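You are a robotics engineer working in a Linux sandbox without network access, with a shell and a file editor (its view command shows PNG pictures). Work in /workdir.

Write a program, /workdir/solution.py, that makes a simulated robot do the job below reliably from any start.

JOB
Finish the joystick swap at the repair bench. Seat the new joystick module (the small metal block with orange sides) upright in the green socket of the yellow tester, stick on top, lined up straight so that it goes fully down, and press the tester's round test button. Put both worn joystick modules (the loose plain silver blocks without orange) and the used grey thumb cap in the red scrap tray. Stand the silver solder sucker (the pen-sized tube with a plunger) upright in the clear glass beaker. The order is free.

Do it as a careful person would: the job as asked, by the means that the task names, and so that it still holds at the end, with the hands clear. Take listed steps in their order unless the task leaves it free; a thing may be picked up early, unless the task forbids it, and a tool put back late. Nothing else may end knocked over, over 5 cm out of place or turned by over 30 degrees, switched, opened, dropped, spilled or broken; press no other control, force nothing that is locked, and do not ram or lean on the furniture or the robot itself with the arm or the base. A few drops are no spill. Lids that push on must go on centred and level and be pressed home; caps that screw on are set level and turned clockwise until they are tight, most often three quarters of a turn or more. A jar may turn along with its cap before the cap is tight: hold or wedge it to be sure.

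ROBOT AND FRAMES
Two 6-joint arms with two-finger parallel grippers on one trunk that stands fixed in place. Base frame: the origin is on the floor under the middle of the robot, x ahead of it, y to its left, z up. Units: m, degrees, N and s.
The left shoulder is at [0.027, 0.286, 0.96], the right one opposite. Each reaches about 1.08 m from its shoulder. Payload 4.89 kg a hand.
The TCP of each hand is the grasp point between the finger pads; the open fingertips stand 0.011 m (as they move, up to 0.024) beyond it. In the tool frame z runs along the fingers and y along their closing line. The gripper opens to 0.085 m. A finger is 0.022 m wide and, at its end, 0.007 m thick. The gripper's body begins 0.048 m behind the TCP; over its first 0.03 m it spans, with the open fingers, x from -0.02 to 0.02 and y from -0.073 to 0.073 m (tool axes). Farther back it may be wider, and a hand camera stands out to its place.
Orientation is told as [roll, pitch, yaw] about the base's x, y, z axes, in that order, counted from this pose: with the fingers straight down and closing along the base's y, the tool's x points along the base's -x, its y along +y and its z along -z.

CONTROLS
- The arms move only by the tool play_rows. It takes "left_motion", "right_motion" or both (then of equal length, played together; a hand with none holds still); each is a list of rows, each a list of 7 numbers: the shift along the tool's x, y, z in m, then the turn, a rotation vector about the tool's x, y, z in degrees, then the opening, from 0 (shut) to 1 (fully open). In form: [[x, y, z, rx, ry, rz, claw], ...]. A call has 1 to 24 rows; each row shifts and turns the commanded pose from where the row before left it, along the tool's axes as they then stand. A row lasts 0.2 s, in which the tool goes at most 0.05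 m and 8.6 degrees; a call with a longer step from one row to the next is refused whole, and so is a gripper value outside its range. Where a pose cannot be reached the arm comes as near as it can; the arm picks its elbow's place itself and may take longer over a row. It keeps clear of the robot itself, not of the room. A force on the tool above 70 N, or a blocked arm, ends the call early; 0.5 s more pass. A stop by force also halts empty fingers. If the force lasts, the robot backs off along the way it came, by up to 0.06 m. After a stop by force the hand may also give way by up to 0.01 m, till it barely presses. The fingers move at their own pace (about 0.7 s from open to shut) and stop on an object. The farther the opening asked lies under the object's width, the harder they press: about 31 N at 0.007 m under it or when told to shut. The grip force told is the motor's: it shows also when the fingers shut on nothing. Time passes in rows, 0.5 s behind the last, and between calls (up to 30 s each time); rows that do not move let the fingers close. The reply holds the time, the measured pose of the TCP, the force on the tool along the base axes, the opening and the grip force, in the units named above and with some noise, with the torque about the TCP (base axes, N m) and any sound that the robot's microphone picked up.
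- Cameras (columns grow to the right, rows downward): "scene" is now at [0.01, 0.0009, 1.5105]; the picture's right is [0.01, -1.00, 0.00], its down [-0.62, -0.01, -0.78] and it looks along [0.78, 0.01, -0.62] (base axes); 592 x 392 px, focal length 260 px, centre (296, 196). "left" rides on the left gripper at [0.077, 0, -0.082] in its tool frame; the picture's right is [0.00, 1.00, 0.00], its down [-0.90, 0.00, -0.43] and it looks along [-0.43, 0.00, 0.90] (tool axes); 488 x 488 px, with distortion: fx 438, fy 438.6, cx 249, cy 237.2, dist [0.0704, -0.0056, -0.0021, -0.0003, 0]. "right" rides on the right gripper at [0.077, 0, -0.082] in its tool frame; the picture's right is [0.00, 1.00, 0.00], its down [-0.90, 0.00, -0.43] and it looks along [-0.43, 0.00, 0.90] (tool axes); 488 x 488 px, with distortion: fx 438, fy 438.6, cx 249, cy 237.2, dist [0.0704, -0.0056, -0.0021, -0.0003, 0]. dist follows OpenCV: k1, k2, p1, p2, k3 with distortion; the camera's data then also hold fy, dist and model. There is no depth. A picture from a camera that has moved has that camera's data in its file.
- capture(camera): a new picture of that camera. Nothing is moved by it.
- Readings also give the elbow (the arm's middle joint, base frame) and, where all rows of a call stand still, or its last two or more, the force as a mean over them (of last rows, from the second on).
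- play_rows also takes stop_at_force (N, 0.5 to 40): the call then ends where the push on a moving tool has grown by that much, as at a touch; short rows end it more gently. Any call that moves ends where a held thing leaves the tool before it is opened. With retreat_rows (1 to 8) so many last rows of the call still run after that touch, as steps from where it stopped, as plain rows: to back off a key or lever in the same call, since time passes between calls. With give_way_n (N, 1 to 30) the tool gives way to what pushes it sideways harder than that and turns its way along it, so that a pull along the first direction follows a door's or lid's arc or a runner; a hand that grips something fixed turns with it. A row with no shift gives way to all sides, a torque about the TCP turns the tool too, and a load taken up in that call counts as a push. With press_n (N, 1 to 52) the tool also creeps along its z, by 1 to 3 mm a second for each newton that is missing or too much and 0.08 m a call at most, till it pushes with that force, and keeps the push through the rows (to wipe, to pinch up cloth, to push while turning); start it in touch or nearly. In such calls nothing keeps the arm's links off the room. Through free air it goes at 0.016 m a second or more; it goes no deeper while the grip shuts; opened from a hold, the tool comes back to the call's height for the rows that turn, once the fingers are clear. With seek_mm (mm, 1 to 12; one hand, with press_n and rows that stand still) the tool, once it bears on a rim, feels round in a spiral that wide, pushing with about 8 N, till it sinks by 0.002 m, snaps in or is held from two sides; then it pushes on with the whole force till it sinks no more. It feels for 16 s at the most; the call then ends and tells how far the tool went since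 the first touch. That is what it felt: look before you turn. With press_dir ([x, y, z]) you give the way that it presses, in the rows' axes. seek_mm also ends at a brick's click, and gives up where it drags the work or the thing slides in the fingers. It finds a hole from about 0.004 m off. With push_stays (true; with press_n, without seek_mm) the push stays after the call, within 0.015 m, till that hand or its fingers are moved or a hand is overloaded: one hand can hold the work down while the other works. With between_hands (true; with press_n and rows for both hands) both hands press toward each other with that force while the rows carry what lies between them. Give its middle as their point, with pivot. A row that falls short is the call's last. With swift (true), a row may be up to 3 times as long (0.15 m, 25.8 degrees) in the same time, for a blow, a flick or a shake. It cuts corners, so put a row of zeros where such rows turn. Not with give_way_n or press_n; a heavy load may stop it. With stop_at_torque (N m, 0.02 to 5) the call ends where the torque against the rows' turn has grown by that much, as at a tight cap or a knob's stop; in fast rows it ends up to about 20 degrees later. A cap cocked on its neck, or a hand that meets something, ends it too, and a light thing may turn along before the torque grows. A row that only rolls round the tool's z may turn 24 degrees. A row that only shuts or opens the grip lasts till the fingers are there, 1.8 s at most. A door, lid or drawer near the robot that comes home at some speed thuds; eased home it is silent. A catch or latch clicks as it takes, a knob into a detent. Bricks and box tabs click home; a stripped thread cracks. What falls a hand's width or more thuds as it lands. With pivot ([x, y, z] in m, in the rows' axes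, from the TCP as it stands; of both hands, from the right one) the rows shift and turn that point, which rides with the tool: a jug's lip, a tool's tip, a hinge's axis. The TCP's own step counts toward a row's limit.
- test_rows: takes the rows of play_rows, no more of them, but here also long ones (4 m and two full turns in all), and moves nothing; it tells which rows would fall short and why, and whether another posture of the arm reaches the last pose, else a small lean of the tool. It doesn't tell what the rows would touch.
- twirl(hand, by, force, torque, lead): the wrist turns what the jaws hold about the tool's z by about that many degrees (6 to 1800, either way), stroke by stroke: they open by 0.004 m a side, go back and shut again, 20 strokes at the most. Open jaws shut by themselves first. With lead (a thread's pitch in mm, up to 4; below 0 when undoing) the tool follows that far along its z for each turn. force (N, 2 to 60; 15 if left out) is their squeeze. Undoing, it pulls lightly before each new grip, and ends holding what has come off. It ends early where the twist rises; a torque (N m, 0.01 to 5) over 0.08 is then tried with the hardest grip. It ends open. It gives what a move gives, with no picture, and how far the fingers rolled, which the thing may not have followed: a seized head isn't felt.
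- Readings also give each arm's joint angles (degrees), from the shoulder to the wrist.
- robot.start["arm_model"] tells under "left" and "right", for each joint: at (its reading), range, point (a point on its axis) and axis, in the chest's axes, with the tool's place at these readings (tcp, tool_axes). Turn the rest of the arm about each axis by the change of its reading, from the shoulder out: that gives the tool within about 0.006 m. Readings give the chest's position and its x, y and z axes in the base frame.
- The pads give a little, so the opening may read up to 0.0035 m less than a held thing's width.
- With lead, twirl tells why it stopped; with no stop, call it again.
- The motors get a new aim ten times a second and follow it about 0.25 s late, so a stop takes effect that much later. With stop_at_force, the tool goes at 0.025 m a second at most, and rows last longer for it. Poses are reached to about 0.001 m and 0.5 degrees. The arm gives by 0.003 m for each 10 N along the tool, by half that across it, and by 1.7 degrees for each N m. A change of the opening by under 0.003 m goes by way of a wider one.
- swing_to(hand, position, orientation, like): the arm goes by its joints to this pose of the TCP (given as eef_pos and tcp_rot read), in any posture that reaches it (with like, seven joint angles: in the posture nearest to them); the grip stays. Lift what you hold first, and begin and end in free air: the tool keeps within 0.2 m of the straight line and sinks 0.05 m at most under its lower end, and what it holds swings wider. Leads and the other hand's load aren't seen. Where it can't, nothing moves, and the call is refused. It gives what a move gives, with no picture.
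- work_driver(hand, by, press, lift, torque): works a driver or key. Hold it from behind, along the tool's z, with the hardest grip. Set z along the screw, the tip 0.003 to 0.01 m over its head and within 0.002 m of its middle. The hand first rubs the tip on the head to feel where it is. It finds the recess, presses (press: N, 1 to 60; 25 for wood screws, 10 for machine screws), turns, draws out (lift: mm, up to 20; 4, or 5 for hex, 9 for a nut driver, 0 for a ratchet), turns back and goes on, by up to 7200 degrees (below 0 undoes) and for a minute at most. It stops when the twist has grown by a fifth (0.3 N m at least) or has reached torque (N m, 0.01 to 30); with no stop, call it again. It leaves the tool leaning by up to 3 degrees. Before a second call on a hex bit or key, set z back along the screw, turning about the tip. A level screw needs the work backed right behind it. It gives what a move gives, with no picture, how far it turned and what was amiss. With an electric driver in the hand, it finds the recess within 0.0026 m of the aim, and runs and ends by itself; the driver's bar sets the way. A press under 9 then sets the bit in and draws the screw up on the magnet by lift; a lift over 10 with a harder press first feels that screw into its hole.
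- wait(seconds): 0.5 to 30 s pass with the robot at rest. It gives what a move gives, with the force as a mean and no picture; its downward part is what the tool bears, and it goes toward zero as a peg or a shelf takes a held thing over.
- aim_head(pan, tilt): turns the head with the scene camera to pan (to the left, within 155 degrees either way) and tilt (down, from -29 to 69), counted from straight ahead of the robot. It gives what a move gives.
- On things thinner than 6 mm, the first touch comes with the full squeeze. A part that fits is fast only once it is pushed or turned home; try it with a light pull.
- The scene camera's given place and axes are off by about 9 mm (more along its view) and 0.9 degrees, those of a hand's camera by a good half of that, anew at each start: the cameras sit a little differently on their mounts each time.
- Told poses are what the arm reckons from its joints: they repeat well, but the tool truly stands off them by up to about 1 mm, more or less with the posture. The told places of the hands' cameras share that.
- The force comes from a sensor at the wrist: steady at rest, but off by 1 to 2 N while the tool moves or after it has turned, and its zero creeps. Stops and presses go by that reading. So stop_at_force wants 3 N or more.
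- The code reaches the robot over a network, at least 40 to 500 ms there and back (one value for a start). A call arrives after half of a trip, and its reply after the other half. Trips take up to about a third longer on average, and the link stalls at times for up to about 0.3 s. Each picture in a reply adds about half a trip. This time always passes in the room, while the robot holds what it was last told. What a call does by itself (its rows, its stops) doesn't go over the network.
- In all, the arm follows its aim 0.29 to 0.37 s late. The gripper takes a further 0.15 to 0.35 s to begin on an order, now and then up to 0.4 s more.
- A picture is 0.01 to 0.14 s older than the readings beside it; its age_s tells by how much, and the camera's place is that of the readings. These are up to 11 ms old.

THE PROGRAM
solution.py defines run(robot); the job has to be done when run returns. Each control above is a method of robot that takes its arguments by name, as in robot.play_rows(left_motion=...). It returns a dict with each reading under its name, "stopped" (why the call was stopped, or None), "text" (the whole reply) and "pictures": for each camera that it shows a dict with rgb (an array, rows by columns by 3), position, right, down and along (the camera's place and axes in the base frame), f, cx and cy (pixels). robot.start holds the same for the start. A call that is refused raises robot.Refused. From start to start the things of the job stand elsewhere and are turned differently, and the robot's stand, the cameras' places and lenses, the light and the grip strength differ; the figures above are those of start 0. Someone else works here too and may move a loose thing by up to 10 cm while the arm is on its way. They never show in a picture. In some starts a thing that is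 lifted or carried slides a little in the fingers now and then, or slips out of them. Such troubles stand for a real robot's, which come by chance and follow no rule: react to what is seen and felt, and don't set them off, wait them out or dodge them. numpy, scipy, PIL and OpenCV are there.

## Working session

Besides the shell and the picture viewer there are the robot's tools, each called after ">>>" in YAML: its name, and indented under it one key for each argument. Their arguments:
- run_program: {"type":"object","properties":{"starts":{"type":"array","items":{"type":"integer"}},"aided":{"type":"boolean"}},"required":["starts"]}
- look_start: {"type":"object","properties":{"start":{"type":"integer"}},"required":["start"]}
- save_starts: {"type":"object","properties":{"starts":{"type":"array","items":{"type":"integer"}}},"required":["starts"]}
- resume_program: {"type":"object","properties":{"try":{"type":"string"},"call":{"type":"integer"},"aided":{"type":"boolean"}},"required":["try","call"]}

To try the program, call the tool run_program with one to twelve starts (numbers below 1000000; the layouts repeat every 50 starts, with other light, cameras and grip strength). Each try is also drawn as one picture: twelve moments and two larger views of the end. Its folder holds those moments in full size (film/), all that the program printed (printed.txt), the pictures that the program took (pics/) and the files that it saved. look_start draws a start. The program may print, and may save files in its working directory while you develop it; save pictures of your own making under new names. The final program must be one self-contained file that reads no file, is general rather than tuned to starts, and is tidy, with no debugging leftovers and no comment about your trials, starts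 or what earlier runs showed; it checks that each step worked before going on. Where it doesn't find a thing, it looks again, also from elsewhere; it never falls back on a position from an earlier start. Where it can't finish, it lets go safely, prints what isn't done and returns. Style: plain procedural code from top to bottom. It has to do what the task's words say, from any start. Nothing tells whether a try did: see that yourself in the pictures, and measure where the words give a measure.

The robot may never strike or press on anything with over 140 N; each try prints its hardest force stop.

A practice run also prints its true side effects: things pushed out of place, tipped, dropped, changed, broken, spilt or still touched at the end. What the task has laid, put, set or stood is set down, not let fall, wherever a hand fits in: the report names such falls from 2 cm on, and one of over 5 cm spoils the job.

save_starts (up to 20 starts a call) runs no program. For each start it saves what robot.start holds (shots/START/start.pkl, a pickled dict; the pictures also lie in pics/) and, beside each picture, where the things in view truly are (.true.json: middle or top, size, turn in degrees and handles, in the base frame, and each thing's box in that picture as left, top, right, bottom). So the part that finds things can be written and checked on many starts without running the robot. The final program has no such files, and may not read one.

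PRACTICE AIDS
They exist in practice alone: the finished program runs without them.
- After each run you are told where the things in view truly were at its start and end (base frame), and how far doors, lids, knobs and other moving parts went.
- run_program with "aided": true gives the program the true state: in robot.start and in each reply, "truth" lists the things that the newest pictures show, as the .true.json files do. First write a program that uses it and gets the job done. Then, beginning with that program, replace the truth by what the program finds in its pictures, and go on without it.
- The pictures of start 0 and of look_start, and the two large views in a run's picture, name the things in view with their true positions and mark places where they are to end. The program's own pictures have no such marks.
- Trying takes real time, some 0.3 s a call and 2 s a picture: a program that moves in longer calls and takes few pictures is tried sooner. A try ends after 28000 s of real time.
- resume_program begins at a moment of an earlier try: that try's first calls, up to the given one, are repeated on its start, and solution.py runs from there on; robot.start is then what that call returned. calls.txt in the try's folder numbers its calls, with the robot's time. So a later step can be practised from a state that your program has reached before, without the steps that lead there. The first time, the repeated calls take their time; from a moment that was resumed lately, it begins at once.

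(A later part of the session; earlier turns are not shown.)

```bash
cd /workdir; ls; ls dev; cat dev/mk.sh; cat dev/lg.sh; wc -l dev/a_motion.py dev/b_camera.py dev/c_spot.py dev/d_job.py
```

```text
dev
pics
runs
shots
solution.py
start0
a_motion.py
b_camera.py
base0.py
c1.py
c2.py
c3.py
c_spot.py
cal.py
d_job.py
dbg.py
e1.py
e2.py
e3.py
e4.py
ed.py
ev.py
final.py
lg.sh
lv.py
m0left.npy
m1.py
mk.sh
mont.py
off.py
p1.py
pl.py
rl.py
show.sh
slides.py
sol_aided.py
t1.py
t10.py
t11.py
t12.py
t13.py
t2.py
t3.py
t4.py
t5.py
t6.py
t7.py
t8.py
t9.py
tab.py
tab.txt
tab2.py
v.png
v1.png
vis0.py
x1.py
x2.py
x3.py
#!/bin/bash
cd /workdir/dev; cat a_motion.py b_camera.py c_spot.py d_job.py > final.py
if [ "$1" = final ]; then cp final.py ../solution.py; else cat final.py dbg.py $1 > ../solution.py; fi
python3 -m pyflakes final.py 2>/dev/null; python3 -c "import ast;ast.parse(open('/workdir/solution.py').read())"; wc -l final.py
#!/bin/bash
# lg.sh RUN.START pattern
r=$(printf %03d ${1%.*}); grep -hE "$2" /workdir/runs/${r}_start${1#*.}/log.txt | sed -E 's/ q \[[^]]*\]//; s/ +/ /g; s/\[ /[/g; s/ 0\. 0\. / /' | cut -c1-${3:-130}
  239 dev/a_motion.py
  126 dev/b_camera.py
  252 dev/c_spot.py
  468 dev/d_job.py
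 1085 total
```

```bash
cd /workdir/dev; cat a_motion.py b_camera.py
```

```text
"""Finish the joystick swap: seat and test the new module, scrap the old parts, put the sucker away."""

from functools import cache
from itertools import product
from types import SimpleNamespace

import cv2
import numpy as np
from scipy import ndimage
from scipy.optimize import least_squares
from scipy.spatial import cKDTree
from scipy.spatial.transform import Rotation

# The hand, in m and degrees.
FULL_OPENING = 0.085
SMALL_OPENING = 0.032
CAMERA_PLACE = np.array([0.077, 0.0, -0.082])
CAMERA_TILT = 25.6

# The things. The tester's frame lies on its panel, a module's on its top plate with x toward
# the click switch, and the sucker's in the middle of its body with x toward the nozzle.
USUAL_BENCH_HEIGHT = 0.85
PANEL_HEIGHT = 0.0283
TESTER_SIZE = (0.13, 0.09)
SOCKET = np.array([-0.038, 0.0, 0.0])
BUTTON = np.array([0.022, -0.022, 0.003])
PLATE_HEIGHT = 0.014
MODULE_FOOT = np.array([0.0012, 0.0012, -PLATE_HEIGHT])
TRAY_SIZE = (0.104, 0.096)
TRAY_HEIGHT = 0.034
CAP_HEIGHT = 0.019
BEAKER_HEIGHT = 0.095
SUCKER_TIP = np.array([0.0755, 0.0, 0.0])
SUCKER_COLLAR = np.array([-0.07, 0.0, 0.0])


class Trouble(Exception):
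    """A step did not go as planned."""


# ---------------------------------------------------------------- geometry
# A pose is [x, y, z, roll, pitch, yaw] in the base frame, in m and degrees.

def pose_at(place, yaw=0.0, pitch=0.0):
    return np.array([*place[:3], 0.0, pitch, yaw])


def raised(pose, by):
    return pose + np.eye(len(pose))[2] * by


def at_height(pose, z):
    return raised(pose, z - pose[2])


def shifted(pose, by):
    return pose + [*by, 0, 0, 0]


def wrap(angle):
    return (angle + 180) % 360 - 180


def bearing(vector):
    return np.degrees(np.arctan2(vector[1], vector[0]))


def apart(a, b):
    """The distance as seen from above."""
    return np.linalg.norm(a[..., :2] - b[:2], axis=-1)


def axes(pose):
    return Rotation.from_euler("xyz", pose[3:], degrees=True).as_matrix()


def tool_axes(pose):
    return axes(pose) * [-1.0, 1.0, -1.0]


def placed(pose, points):
    """Points given in the pose's frame, in the base frame."""
    return pose[:3] + np.asarray(points) @ axes(pose).T


def relative(pose, points):
    """Points given in the base frame, in the pose's frame."""
    return (points[..., :3] - pose[:3]) @ axes(pose)


def pinned(pose, point):
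    """The pose shifted so that a point of its frame comes to where its origin was."""
    return shifted(pose, -axes(pose) @ point)


def lies_over(place, pose, size):
    return np.all(np.abs(relative(pose, place)[:2]) < np.array(size) / 2)


def rectangle(centre, length, width, count=10, span=0.8):
    """Short counter-clockwise strokes, as pairs of points, along a level rectangle."""
    corners = centre + np.array([[1, -1, 0], [1, 1, 0], [-1, 1, 0], [-1, -1, 0]]) * [length, width, 0] / 2
    shares = np.linspace(0.5 - span / 2, 0.5 + span / 2, count)[:, None, None] + [[0.0], [0.01]]
    return np.concatenate([a + shares * (b - a) for a, b in zip(corners, np.roll(corners, -1, axis=0))])


def circle(centre, radius, count=24):
    """Short counter-clockwise strokes along a level circle."""
    angles = np.linspace(0, 2 * np.pi, count, endpoint=False)[:, None] + [0.0, 0.01]
    return centre + radius * np.stack([np.cos(angles), np.sin(angles), 0 * angles], axis=-1)


TESTER_OUTLINE = np.concatenate([rectangle([0, 0, 0], 0.12, 0.08)[:, ::-1],
                                 rectangle([0.022, 0.01, 0.0004], 0.06, 0.022)])
PLATE_OUTLINE = np.concatenate([rectangle([0, 0, 0], 0.013, 0.013, span=0.75),
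                                circle([0, 0, 0], 0.0046)[:, ::-1]])


# ---------------------------------------------------------------- motion

def make_arm(robot, side):
    start = robot.start
    arm = SimpleNamespace(
        robot=robot, side=side, opening=FULL_OPENING, mount=np.zeros(6), load=None,
        base=np.add(start["chest position"], start["arm_model"][side]["point"][0]),
        aim=np.append(start[side + "_eef_pos"], start[side + "_tcp_rot"]))
    take_readings(arm, start)
    return arm


def take_readings(arm, reply):
    """Note the readings, and keep the reckoned aim within the arm's accuracy of them."""
    arm.pose = np.append(reply[arm.side + "_eef_pos"], reply[arm.side + "_tcp_rot"])
    arm.pose[5] = arm.aim[5] + wrap(arm.pose[5] - arm.aim[5])
    slack = np.array([0.0008] * 3 + [0.5] * 3)
    slack[[3, 5]] /= np.cos(np.radians(arm.pose[4]))
    arm.aim = arm.pose + np.clip(arm.aim - arm.pose, -slack, slack)
    arm.width = reply[arm.side + "_gripper_width"]
    arm.text = reply["text"]


def rows_through(arm, poses, step, turn=8.0):
    rows, last = [], arm.aim
    for goal in poses:
        change = goal - last
        count = max(1, np.linalg.norm(change[:3]) / step, np.abs(change[3:]).sum() / turn)
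        for pose in np.linspace(last, goal, int(np.ceil(count)) + 1)[1:]:
            to_tool = tool_axes(last).T
            twist = Rotation.from_matrix(to_tool @ tool_axes(pose)).as_rotvec(degrees=True)
            rows.append(np.r_[to_tool @ (pose - last)[:3], twist, arm.opening / FULL_OPENING].tolist())
            last = pose
    return rows


def reachable(arm, *poses):
    reply = arm.robot.test_rows(**{arm.side + "_motion": rows_through(arm, poses, 0.2, 45.0)})
    return "short" not in reply["text"]


def play(arm, poses, step, **options):
    """Go through the poses in straight lines; returns why the arm stopped early, or None."""
    rows = rows_through(arm, poses, step)
    for done in range(0, len(rows), 24):
        reply = arm.robot.play_rows(**{arm.side + "_motion": rows[done:done + 24]}, **options)
        if reply["stopped"]:
            break
    arm.aim = poses[-1].copy()
    take_readings(arm, reply)
    if arm.load and arm.width < 0.002:
        raise Trouble(f"the {arm.load.name} left the fingers")
    return reply["stopped"]


def move(arm, *poses, step=0.04):
    for pose in poses:
        for _ in range(2):
            stopped = play(arm, [pose], step)
            if stopped:
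                raise Trouble(stopped)
            if np.linalg.norm((arm.pose - pose)[:3]) < 0.003:
                break


def feel(arm, pose, force=4.0, step=0.002):
    """Go slowly toward the pose; tells whether something was touched on the way."""
    return play(arm, [pose], step, stop_at_force=force) is not None


def set_grip(arm, opening):
    arm.opening = opening
    play(arm, [arm.aim] * 2, 1.0)


def finger_reach(opening):
    """How far the fingertips stand beyond the TCP."""
    return np.interp(opening, [0.0, 0.015, 0.025, 0.038, 0.051, 0.085],
                     [0.0237, 0.024, 0.0237, 0.0225, 0.0207, 0.0107])


def arm_heading(arm, place):
    """The tool's yaw at which the last joint is in the middle of its range."""
    offset = np.degrees(np.arcsin(0.134 / max(apart(place, arm.base), 0.2)))
    return bearing(place[:2] - arm.base[:2]) + np.sign(arm.base[1]) * offset


def fingertips_at(arm, place, yaw, pitch=0.0):
    """The tool pose that has the tips of the nearly shut fingers at the place."""
    heading = arm_heading(arm, place)
    return pinned(pose_at(place, heading + wrap(yaw - heading), pitch), [0, 0, -finger_reach(0.016)])


def aloft(arm, pose, z):
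    """The pose at another height, drawn in as far as the arm's reach there demands."""
    reach = np.interp(z - arm.base[2], [-0.09, 0.0, 0.15, 0.3], [0.915, 0.895, 0.83, 0.7])
    inward = max(0, 1 - reach / apart(pose, arm.base)) * (arm.base - pose[:3])
    return at_height(shifted(pose, inward), z)


def clearance(pose, opening, points):
    """The gap between the hand and the points, leaving out a few stray ones."""
    half = opening / 2
    back, front, side, above_tips = np.array([
        [-0.011, 0.011, half + 0.0075, 0.0], [-0.011, 0.011, half + 0.013, 0.008],
        [-0.014, 0.014, half + 0.028, 0.035], [-0.02, 0.02, half + 0.042, 0.048],
        [-0.02, 0.02, 0.071, 0.068], [-0.06, 0.102, 0.025, 0.098], [-0.045, 0.045, 0.045, 0.115]]).T
    x, y, z = ((points - pose[:3]) @ tool_axes(pose)).T[:, :, None]
    gaps = np.max([back - x, x - front, np.abs(y) - side, above_tips + z - finger_reach(opening)], axis=0)
    return np.sort(gaps.min(axis=1))[3]


def clearest(arm, poses, opening, points, enough=0.012):
    """The pose with most room for the hand; where there is enough, the one easiest on the wrist."""
    def merit(pose):
        twist = abs(pose[5] - arm_heading(arm, pose))
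        return min(clearance(pose, opening, points), enough) - 1e-5 * twist - (twist > 170)

    return max(poses, key=merit)


# ---------------------------------------------------------------- cameras

def capture(arm):
    return make_view(arm, arm.robot.capture(camera=arm.side)["pictures"][arm.side])


def make_view(arm, picture):
    """A picture freed of distortion; a fourth channel is 1 where it shows the room."""
    lens = np.array([[picture["f"], 0, picture["cx"]],
                     [0, picture.get("fy", picture["f"]), picture["cy"]], [0, 0, 1]], float)
    rgb = np.asarray(picture["rgb"], np.float32) / 255
    image = cv2.undistort(cv2.cvtColor(rgb, cv2.COLOR_RGB2RGBA), lens,
                          np.array(picture.get("dist", [0.0] * 5), float))
    view = SimpleNamespace(arm=arm, image=image, lens=lens, place=np.array(picture["position"]),
                           axes=np.column_stack([picture["right"], picture["down"], picture["along"]]))
    room = (image[..., 3] > 0.99).astype(np.uint8)
    half, tip = arm.width / 2, finger_reach(arm.width)
    finger = np.array([[x, half + y, tip - z] for x in (-0.013, 0.013)
                       for y, z in [(-0.002, -0.002), (0.01, -0.002), (-0.002, 0.07), (0.05, 0.07)]])
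    for side in (-1, 1):
        corners = project(view, arm.pose[:3] + finger * [1, side, 1] @ tool_axes(arm.pose).T)
        cv2.fillConvexPoly(room, cv2.convexHull(corners.astype(np.int32)), 0)
    image[..., 3] = room
    return view


def camera_pose(view):
    """The camera's place and axes, corrected for how it sits on its mount."""
    mount = view.arm.mount
    return view.place + view.axes @ mount[:3], view.axes @ Rotation.from_rotvec(mount[3:]).as_matrix()


def project(view, points):
    place, frame = camera_pose(view)
    local = (points - place) @ frame @ view.lens.T
    return local[..., :2] / np.maximum(local[..., 2:], 0.005)


def plane_to_picture(view, pose):
    """The homography from x and y in the pose's frame to the picture."""
    place, frame = camera_pose(view)
    return view.lens @ frame.T @ np.column_stack([axes(pose)[:, :2], pose[:3] - place])


def top_view(view, pose, half, cell=0.001):
    """The picture laid on a square of the level plane around the pose."""
    count = round(half / cell)
    grid = np.array([[cell, 0, -count * cell], [0, cell, -count * cell], [0, 0, 1]])
    return cv2.warpPerspective(view.image, plane_to_picture(view, pose) @ grid, (2 * count + 1,) * 2,
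                               flags=cv2.INTER_LINEAR | cv2.WARP_INVERSE_MAP)


def on_plane(pose, top, pixel, cell=0.001):
    """The place that a pixel of a top view stands for."""
    return placed(pose, np.append((np.asarray(pixel) - len(top) // 2) * cell, 0))


def viewpoint(target, distance, yaw, pitch):
    """The tool pose from which the hand camera looks straight at the target."""
    pose = pose_at(target, yaw, pitch)
    sight = np.array([-np.sin(np.radians(CAMERA_TILT)), 0.0, np.cos(np.radians(CAMERA_TILT))])
    pose[:3] -= tool_axes(pose) @ (CAMERA_PLACE + distance * sight)
    return pose


def sample(image, pixels):
    return cv2.remap(image, pixels.astype(np.float32), None, cv2.INTER_LINEAR)


def find_edges(view, image, strokes, reach):
    """Where the image falls most steeply from the left to the right of each stroke."""
    pixels = project(view, strokes)
    along = pixels[:, 1] - pixels[:, 0]
    normals = along[:, ::-1] * [-1, 1] / (np.linalg.norm(along, axis=1, keepdims=True) + 1e-12)
    steps = np.arange(-reach - 2, reach + 2.01, 0.1)
    profiles = sample(image, pixels[:, :1] + steps[:, None] * normals[:, None])
    fall = -ndimage.gaussian_filter1d(profiles, 8, order=1, mode="nearest")[:, 20:-20]
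    best = fall.argmax(axis=1)
    edges = pixels[:, 0] + steps[20 + best, None] * normals
    inside = np.all((edges > 15) & (edges < np.array(image.shape[::-1]) - 15), axis=1)
    valid = inside & (best > 0) & (best < fall.shape[1] - 1) & (fall.max(axis=1) > 0.0005)
    return edges, normals, valid


def edge_misses(view, strokes, found):
    edges, normals, valid = found
    return np.where(valid, np.sum((project(view, strokes[:, 0]) - edges) * normals, axis=1), 9.0)


def fit_outline(view, channel, outline, pose, reaches, free):
    """Refine a pose until the outline lies on the edges in one colour channel.

    Returns the pose, the share of the outline that fits, and the edges."""
    light = view.image[..., channel] ** 2.2
    units = np.diag([0.001, 0.001, 0.001, 1.0, 1.0, 1.0])[list(free)]
    for reach in reaches:
        found = find_edges(view, light, placed(pose, outline), reach)
        fit = least_squares(lambda change: edge_misses(view, placed(pose + change @ units, outline), found),
                            np.zeros(len(free)), loss="cauchy", f_scale=reach / 6)
        pose = pose + fit.x @ units
    return pose, np.mean(np.abs(fit.fun) < 1.0), found


def search_outline(view, channel, outline, pose, span):
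    """Shift a pose by up to the span, to where the outline is most plainly bright on its left."""
    steps = np.linspace(-span, span, 49)
    shifts = np.array([[x, y, 0] for x in steps for y in steps])
    strokes = placed(pose, outline)
    leftward = np.cross([0, 0, 1], strokes[:, 1] - strokes[:, 0])
    leftward *= span / 15 / np.linalg.norm(leftward, axis=1, keepdims=True)
    light = np.log(cv2.GaussianBlur(view.image[..., channel], None, 0.6) + 0.03)
    left, right = (sample(light, project(view, shifts[:, None] + strokes[:, 0] + side))
                   for side in (leftward, -leftward))
    return shifted(pose, shifts[np.clip(left - right, 0, 0.2).sum(axis=1).argmax()])


def fit_tester(view, tester):
    return fit_outline(view, 1, TESTER_OUTLINE, tester, (18, 12, 6, 3), free=(0, 1, 2, 5))


def fit_plate(view, plate, free=(0, 1, 5)):
    """Find a module's top plate near the pose; returns its pose and the share that fits."""
    plate = search_outline(view, 2, PLATE_OUTLINE, plate, 0.006)
    return fit_outline(view, 2, PLATE_OUTLINE, plate, (3, 3), free)[:2]
```

```bash
cd /workdir/dev; cat c_spot.py
```

```text
# ---------------------------------------------------------------- finding things
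# Each spot function searches a square around a place on the bench in one view.
# It returns finds, each with a pose and a score that is 1 where the find is barely credible.

def make_find(pose, score):
    return SimpleNamespace(pose=pose, score=score)


def colour_mask(top, hue, spread, saturation, value=0.2):
    h, s, v = cv2.split(cv2.cvtColor(cv2.GaussianBlur(top[..., :3], None, 0.6), cv2.COLOR_RGB2HSV))
    return (np.abs(wrap(h - hue)) < spread) & (s > saturation) & (v > value)


def red(top):
    return colour_mask(top, 4, 16, 0.52, 0.15)


def whiteness(top):
    return np.log(top[..., :3].min(axis=2) + 0.1)


def orangeness(top):
    return np.clip(cv2.GaussianBlur(top[..., 0] - top[..., 1], None, 0.6) / 0.12 - 1, 0, 1)


def disc(radius):
    return cv2.getStructuringElement(cv2.MORPH_ELLIPSE, (2 * radius + 1,) * 2)


def standing_out(top, cell=0.001):
    """How much whiter than their surroundings the narrow things are."""
    white = whiteness(top)
    smooth = np.where(top[..., 3] > 0.99, cv2.morphologyEx(white, cv2.MORPH_CLOSE, disc(round(0.002 / cell))), 0)
    return white - cv2.morphologyEx(smooth, cv2.MORPH_OPEN, disc(round(0.014 / cell)))


def blobs(mask, least, most):
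    """The blobs of a fitting area, each as a mask with its holes filled."""
    labels, _ = ndimage.label(ndimage.binary_fill_holes(mask), np.ones((3, 3)))
    areas = np.bincount(labels.ravel())
    return [labels == label for label, area in enumerate(areas) if label and least < area < most]


def pixels_of(mask):
    return np.argwhere(mask)[:, ::-1].astype(np.int32)


def is_whole(blob, top):
    return ndimage.binary_erosion(top[..., 3] > 0.99, iterations=3)[blob].all()


def boxed(plane, top, blob):
    """The smallest box around the blob: its pose, with x along it, its length and its width."""
    centre, sides, angle = cv2.minAreaRect(pixels_of(blob))
    pose = pose_at(on_plane(plane, top, centre), plane[5] + angle + 90 * (sides[0] < sides[1]))
    return pose, (max(sides) + 0.5) / 1000, (min(sides) + 0.5) / 1000


def best_ring(plane, top, image, radii, contrast):
    """The place that is most fully ringed by a bright line between two darker ones."""
    image = np.where(top[..., 3] > 0.99, cv2.GaussianBlur(image, None, 0.6), np.nan)
    shares = []
    for x, y, _ in circle([0, 0, 0], 1.0, 32)[:, 0]:
        inner, line, outer = (cv2.warpAffine(image, np.array([[1, 0, -r * x], [0, 1, -r * y]]), image.shape,
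                                             borderValue=np.nan) for r in radii)
        shares.append(np.nan_to_num(np.clip((line - np.maximum(inner, outer)) / contrast, -0.5, 1)))
    _, share, _, pixel = cv2.minMaxLoc(cv2.GaussianBlur(np.mean(shares, axis=0), None, 0.5))
    return pose_at(on_plane(plane, top, pixel)), share


def spot_tester(view, place, half):
    """A yellow frame with the green socket at one end."""
    plane = raised(place, PANEL_HEIGHT)
    top = top_view(view, plane, half)
    for blob in blobs(colour_mask(top, 45, 12, 0.5, 0.3), 600, 20000):
        pose, length, width = boxed(plane, top, blob)
        socket = blob & colour_mask(top, 145, 35, 0.25)
        if socket.sum() > 150:
            if relative(pose, boxed(plane, top, socket)[0])[0] > 0:
                pose[5] += 180
            yield make_find(pose, 2.0)
        elif width > 0.04 and length > 0.08:
            yield make_find(pose, 0.9)


def spot_tray(view, place, half):
    """A red box of the tray's size."""
    plane = raised(place, TRAY_HEIGHT)
    top = top_view(view, plane, half)
    for blob in blobs(cv2.morphologyEx(np.uint8(red(top)), cv2.MORPH_OPEN, disc(2)), 3000, 15000):
        pose, *size = boxed(plane, top, blob)
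        misfit = np.abs(np.subtract(size, TRAY_SIZE)).sum()
        yield make_find(pose, 2 - misfit / 0.03 if is_whole(blob, top) else 0.9)


def spot_cap(view, place, half):
    """The worn tan ring on top of the thumb cap."""
    plane = raised(place, CAP_HEIGHT)
    top = top_view(view, plane, half)
    tan = np.log((top[..., 1] + 0.03) / (top[..., 2] + 0.03))
    pose, share = best_ring(plane, top, tan, (2, 6.8, 10.8), 0.12)
    yield make_find(pose, share / 0.75)


def spot_beaker(view, place, half):
    """The beaker's rim, which shows as a dark ring."""
    plane = raised(place, BEAKER_HEIGHT - 0.001)
    top = top_view(view, plane, half)
    darkness = -np.log(top[..., :3].mean(axis=2) + 0.03)
    pose, share = best_ring(plane, top, darkness, (30, 33.3, 36.8), 0.15)
    yield make_find(pose, share / 0.5)


def rim_shows(view, beaker):
    """Whether a dark line runs where the beaker's rim should be, also when it is seen at a slant."""
    light = np.log(cv2.GaussianBlur(view.image[..., :3].mean(axis=2), None, 0.8) + 0.05)
    lines = cv2.dilate(cv2.morphologyEx(light, cv2.MORPH_BLACKHAT, disc(4)), disc(2))
    return np.percentile(sample(lines, project(view, placed(beaker, circle([0, 0, 0], 0.0333, 60)))), 35) > 0.08


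@cache
def draw_module(yaw, tilt, spin):
    """The new module from above, in cells of half a mm, with one channel for metal and one for orange."""
    metal, orange = (1, 0), (0, 1.5)
    boxes = [([(-6.5, 6.5), (-6.5, 6.5), (-6.5, 6)], metal), ([(6.5, 11.5), (-3.3, 3.3), (-7, 0)], metal),
             ([(-1, 1), (-1, 1), (6, 14)], metal),
             ([(-9.2, -6.5), (-4.3, 4.3), (-5, 5)], orange), ([(-4.3, 4.3), (6.5, 9.2), (-5, 5)], orange)]
    turn = Rotation.from_euler("ZYZ", [yaw, -tilt, spin], degrees=True)
    parts = [(turn.apply(list(product(*box))), colour) for box, colour in boxes]
    image = np.zeros((195, 195, 2), np.float32)
    for corners, colour in sorted(parts, key=lambda part: part[0][:, 2].mean()):
        cv2.fillConvexPoly(image, cv2.convexHull(np.int32(corners[:, :2] * 6 + 97.5)), colour)
    return cv2.resize(image, (65, 65), interpolation=cv2.INTER_AREA)


def spot_module(view, place, half):
    """Match the ways the new module can rest to each orange patch; fallen over, its yaw points to its base."""
    plane = raised(place, 0.01)
    top = top_view(view, plane, half)
    rests = [*product(range(0, 360, 3), [0], [0]), *product(range(0, 360, 10), [90, 128], range(0, 360, 90))]
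    for blob in blobs(ndimage.binary_dilation(orangeness(top) > 0.5, disc(4)), 120, 700):
        patch = pose_at(boxed(plane, top, blob)[0])
        close = top_view(view, patch, 0.035, 0.0005)
        orange = orangeness(close)
        metal = np.clip(standing_out(close, 0.0005) / 0.3 - 0.3, 0, 1) * (1 - orange)
        image = np.dstack([metal, 1.5 * orange])[18:-18, 18:-18]
        fit, pixel, (yaw, tilt, _) = max(
            (*cv2.minMaxLoc(cv2.matchTemplate(image, draw_module(*rest), cv2.TM_CCOEFF_NORMED))[1::2], rest)
            for rest in rests)
        yield make_find(pose_at(on_plane(patch, image, np.add(pixel, 32), 0.0005), yaw, -tilt), fit / 0.73)


def spot_worn(view, place, half):
    """Bright blocks of a module's size, without orange, that lie free on the bench or the mat."""
    plane = raised(place, PLATE_HEIGHT)
    top = top_view(view, plane, half)
    white, orange = whiteness(top), orangeness(top) > 0.5
    for blob in blobs(orange, 400, np.inf):
        orange &= ~ndimage.binary_dilation(blob, iterations=2)
    slopes = cv2.Scharr(white, -1, 1, 0) + 1j * cv2.Scharr(white, -1, 0, 1)
    mat = cv2.morphologyEx(np.uint8(colour_mask(top, 194, 14, 0.5, 0.1)), cv2.MORPH_OPEN, disc(1))
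    ground = np.ones_like(mat)
    surely_mat = cv2.blur(mat * 255, (9, 9)) > 200
    if surely_mat.any():
        cv2.fillConvexPoly(ground, cv2.convexHull(pixels_of(surely_mat)), 0)
    for blob in blobs(cv2.morphologyEx(np.uint8(standing_out(top) > 0.25), cv2.MORPH_CLOSE, disc(1)), 100, 800):
        gap = ndimage.distance_transform_edt(~blob)
        around = (gap > 2) & (gap < 8)
        background = np.percentile(white[around], 75)
        blob &= white > 0.7 * background + 0.3 * np.percentile(white[blob], 80)
        if blob.sum() < 70 or (ground | mat)[around].mean() < 0.6 or not is_whole(blob, top):
            continue
        pose, length, width = boxed(plane, top, blob)
        if width < 0.012 or not 0.015 < length < 0.032 or orange[gap < 4].sum() >= 8:
            continue
        if next(spot_cap(view, at_height(pose, place[2]), 0.018)).score < 0.9:
            pose[5] = np.angle(np.sum((slopes ** 4 / (abs(slopes) ** 2 + 1e-9))[gap < 2]), deg=True) / 4
            yield make_find(pose, (white[blob].mean() - background) / 0.25)


def spot_sucker(view, place, half):
    """Match a bright barrel with a thin bright rod behind it, first coarsely and then finely."""
    patches = [(-0.063, 0.048, 0, 0.009, 1.0), (-0.063, 0.048, 0.011, 0.015, -0.7),
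               (-0.112, -0.078, 0, 0.0015, 0.4), (-0.112, -0.078, 0.004, 0.009, -0.4),
               (-0.071, -0.065, 0, 0.009, -0.15), (0.05, 0.056, 0, 0.009, -0.15)]
    pose = raised(place, 0.013)
    for span, cell, turns in [(half + 0.08, 0.002, np.arange(0, 360, 3)), (0.14, 0.001, np.arange(-3, 3.1, 0.5))]:
        top = top_view(view, pose, span, cell)
        image = np.clip(standing_out(top, cell) / 0.4, 0, 1)
        count = round(0.115 / cell)
        y, x = np.mgrid[-count:count + 1, -count:count + 1] * cell
        pattern = np.zeros(x.shape)
        for back, front, inner, outer, weight in patches:
            patch = (back <= x) & (x <= front) & (inner <= abs(y)) & (abs(y) <= outer)
            pattern += weight * patch / patch.sum()
        matches = []
        for turn in turns:
            kernel = ndimage.rotate(pattern, -turn, reshape=False, order=1)
            _, fit, _, pixel = cv2.minMaxLoc(cv2.filter2D(image, -1, kernel, borderType=cv2.BORDER_CONSTANT))
            matches.append((fit, pixel, turn))
        fit, pixel, turn = max(matches)
        pose = pose_at(on_plane(pose, top, pixel, cell), pose[5] + turn)
    yield make_find(pose, fit / 0.7)


def relief(views, place):
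    """Points on the edges in the first view, each at the height where the other views agree with it."""
    def local(image):
        return cv2.GaussianBlur(image, None, 2.5)

    details = []
    for view in views:
        colours = np.log(cv2.GaussianBlur(view.image[..., :3], None, 0.8) + 0.1)
        details.append(np.dstack([colours - local(colours), cv2.erode(view.image[..., 3], disc(8))]))
    first = details[0][..., :3]
    power = local((first ** 2).sum(axis=2))
    heights = np.arange(0, 0.135, 0.0015)
    fits = []
    for height in heights:
        to_plane = np.linalg.inv(plane_to_picture(views[0], raised(place, height)))
        likeness = []
        for view, detail in zip(views[1:], details[1:]):
            other = cv2.warpPerspective(detail, plane_to_picture(view, raised(place, height)) @ to_plane,
                                        power.shape[::-1], flags=cv2.INTER_LINEAR | cv2.WARP_INVERSE_MAP)
            shared, own = (local(np.einsum("ijk,ijk->ij", other[..., :3], image)) for image in (first, other[..., :3]))
            likeness.append(other[..., 3] * 2 * shared / (power + own + 0.001))
        fits.append((np.sum(likeness, axis=0) - np.min(likeness, axis=0)) / (len(likeness) - 1))
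    on_edge = power > 0.6 * cv2.dilate(power, disc(3))
    rows, columns = np.nonzero(on_edge & (np.max(fits, axis=0) * details[0][..., 3] > 0.7))
    eye, frame = camera_pose(views[0])
    rays = np.column_stack([columns, rows, np.ones(len(rows))]) @ (frame @ np.linalg.inv(views[0].lens)).T
    drops = place[2] + heights[np.argmax(fits, axis=0)[rows, columns]] - eye[2]
    points = eye + rays * (drops / rays[:, 2])[:, None]
    return points[cKDTree(points).query_ball_point(points, 0.006, return_length=True) > 60]


def match_barrel(before, after, poses):
    """The pose of the sucker whose edges are most plainly new in the later view, and that share of them."""
    change = np.subtract(*(np.log(cv2.GaussianBlur(view.image[..., :3], None, 1.0) + 0.1) for view in (after, before)))
    eye = camera_pose(after)[0]

    def share(pose):
        spine = placed(pose, np.linspace([-0.05, 0, 0], [0.045, 0, 0], 30))
        across = np.cross(axes(pose)[:, 0], pose[:3] - eye)
        steps = np.array([-0.008, 0.008, -0.012, 0.012])[:, None, None] * across / np.linalg.norm(across)
        inner, outer = np.split(sample(change, project(after, spine + steps)), 2)
        return np.clip(np.linalg.norm(inner - outer, axis=2) / 0.15 - 0.3, 0, 1).mean(axis=1).min()

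    best = max(poses, key=share)
    return best, share(best)
```

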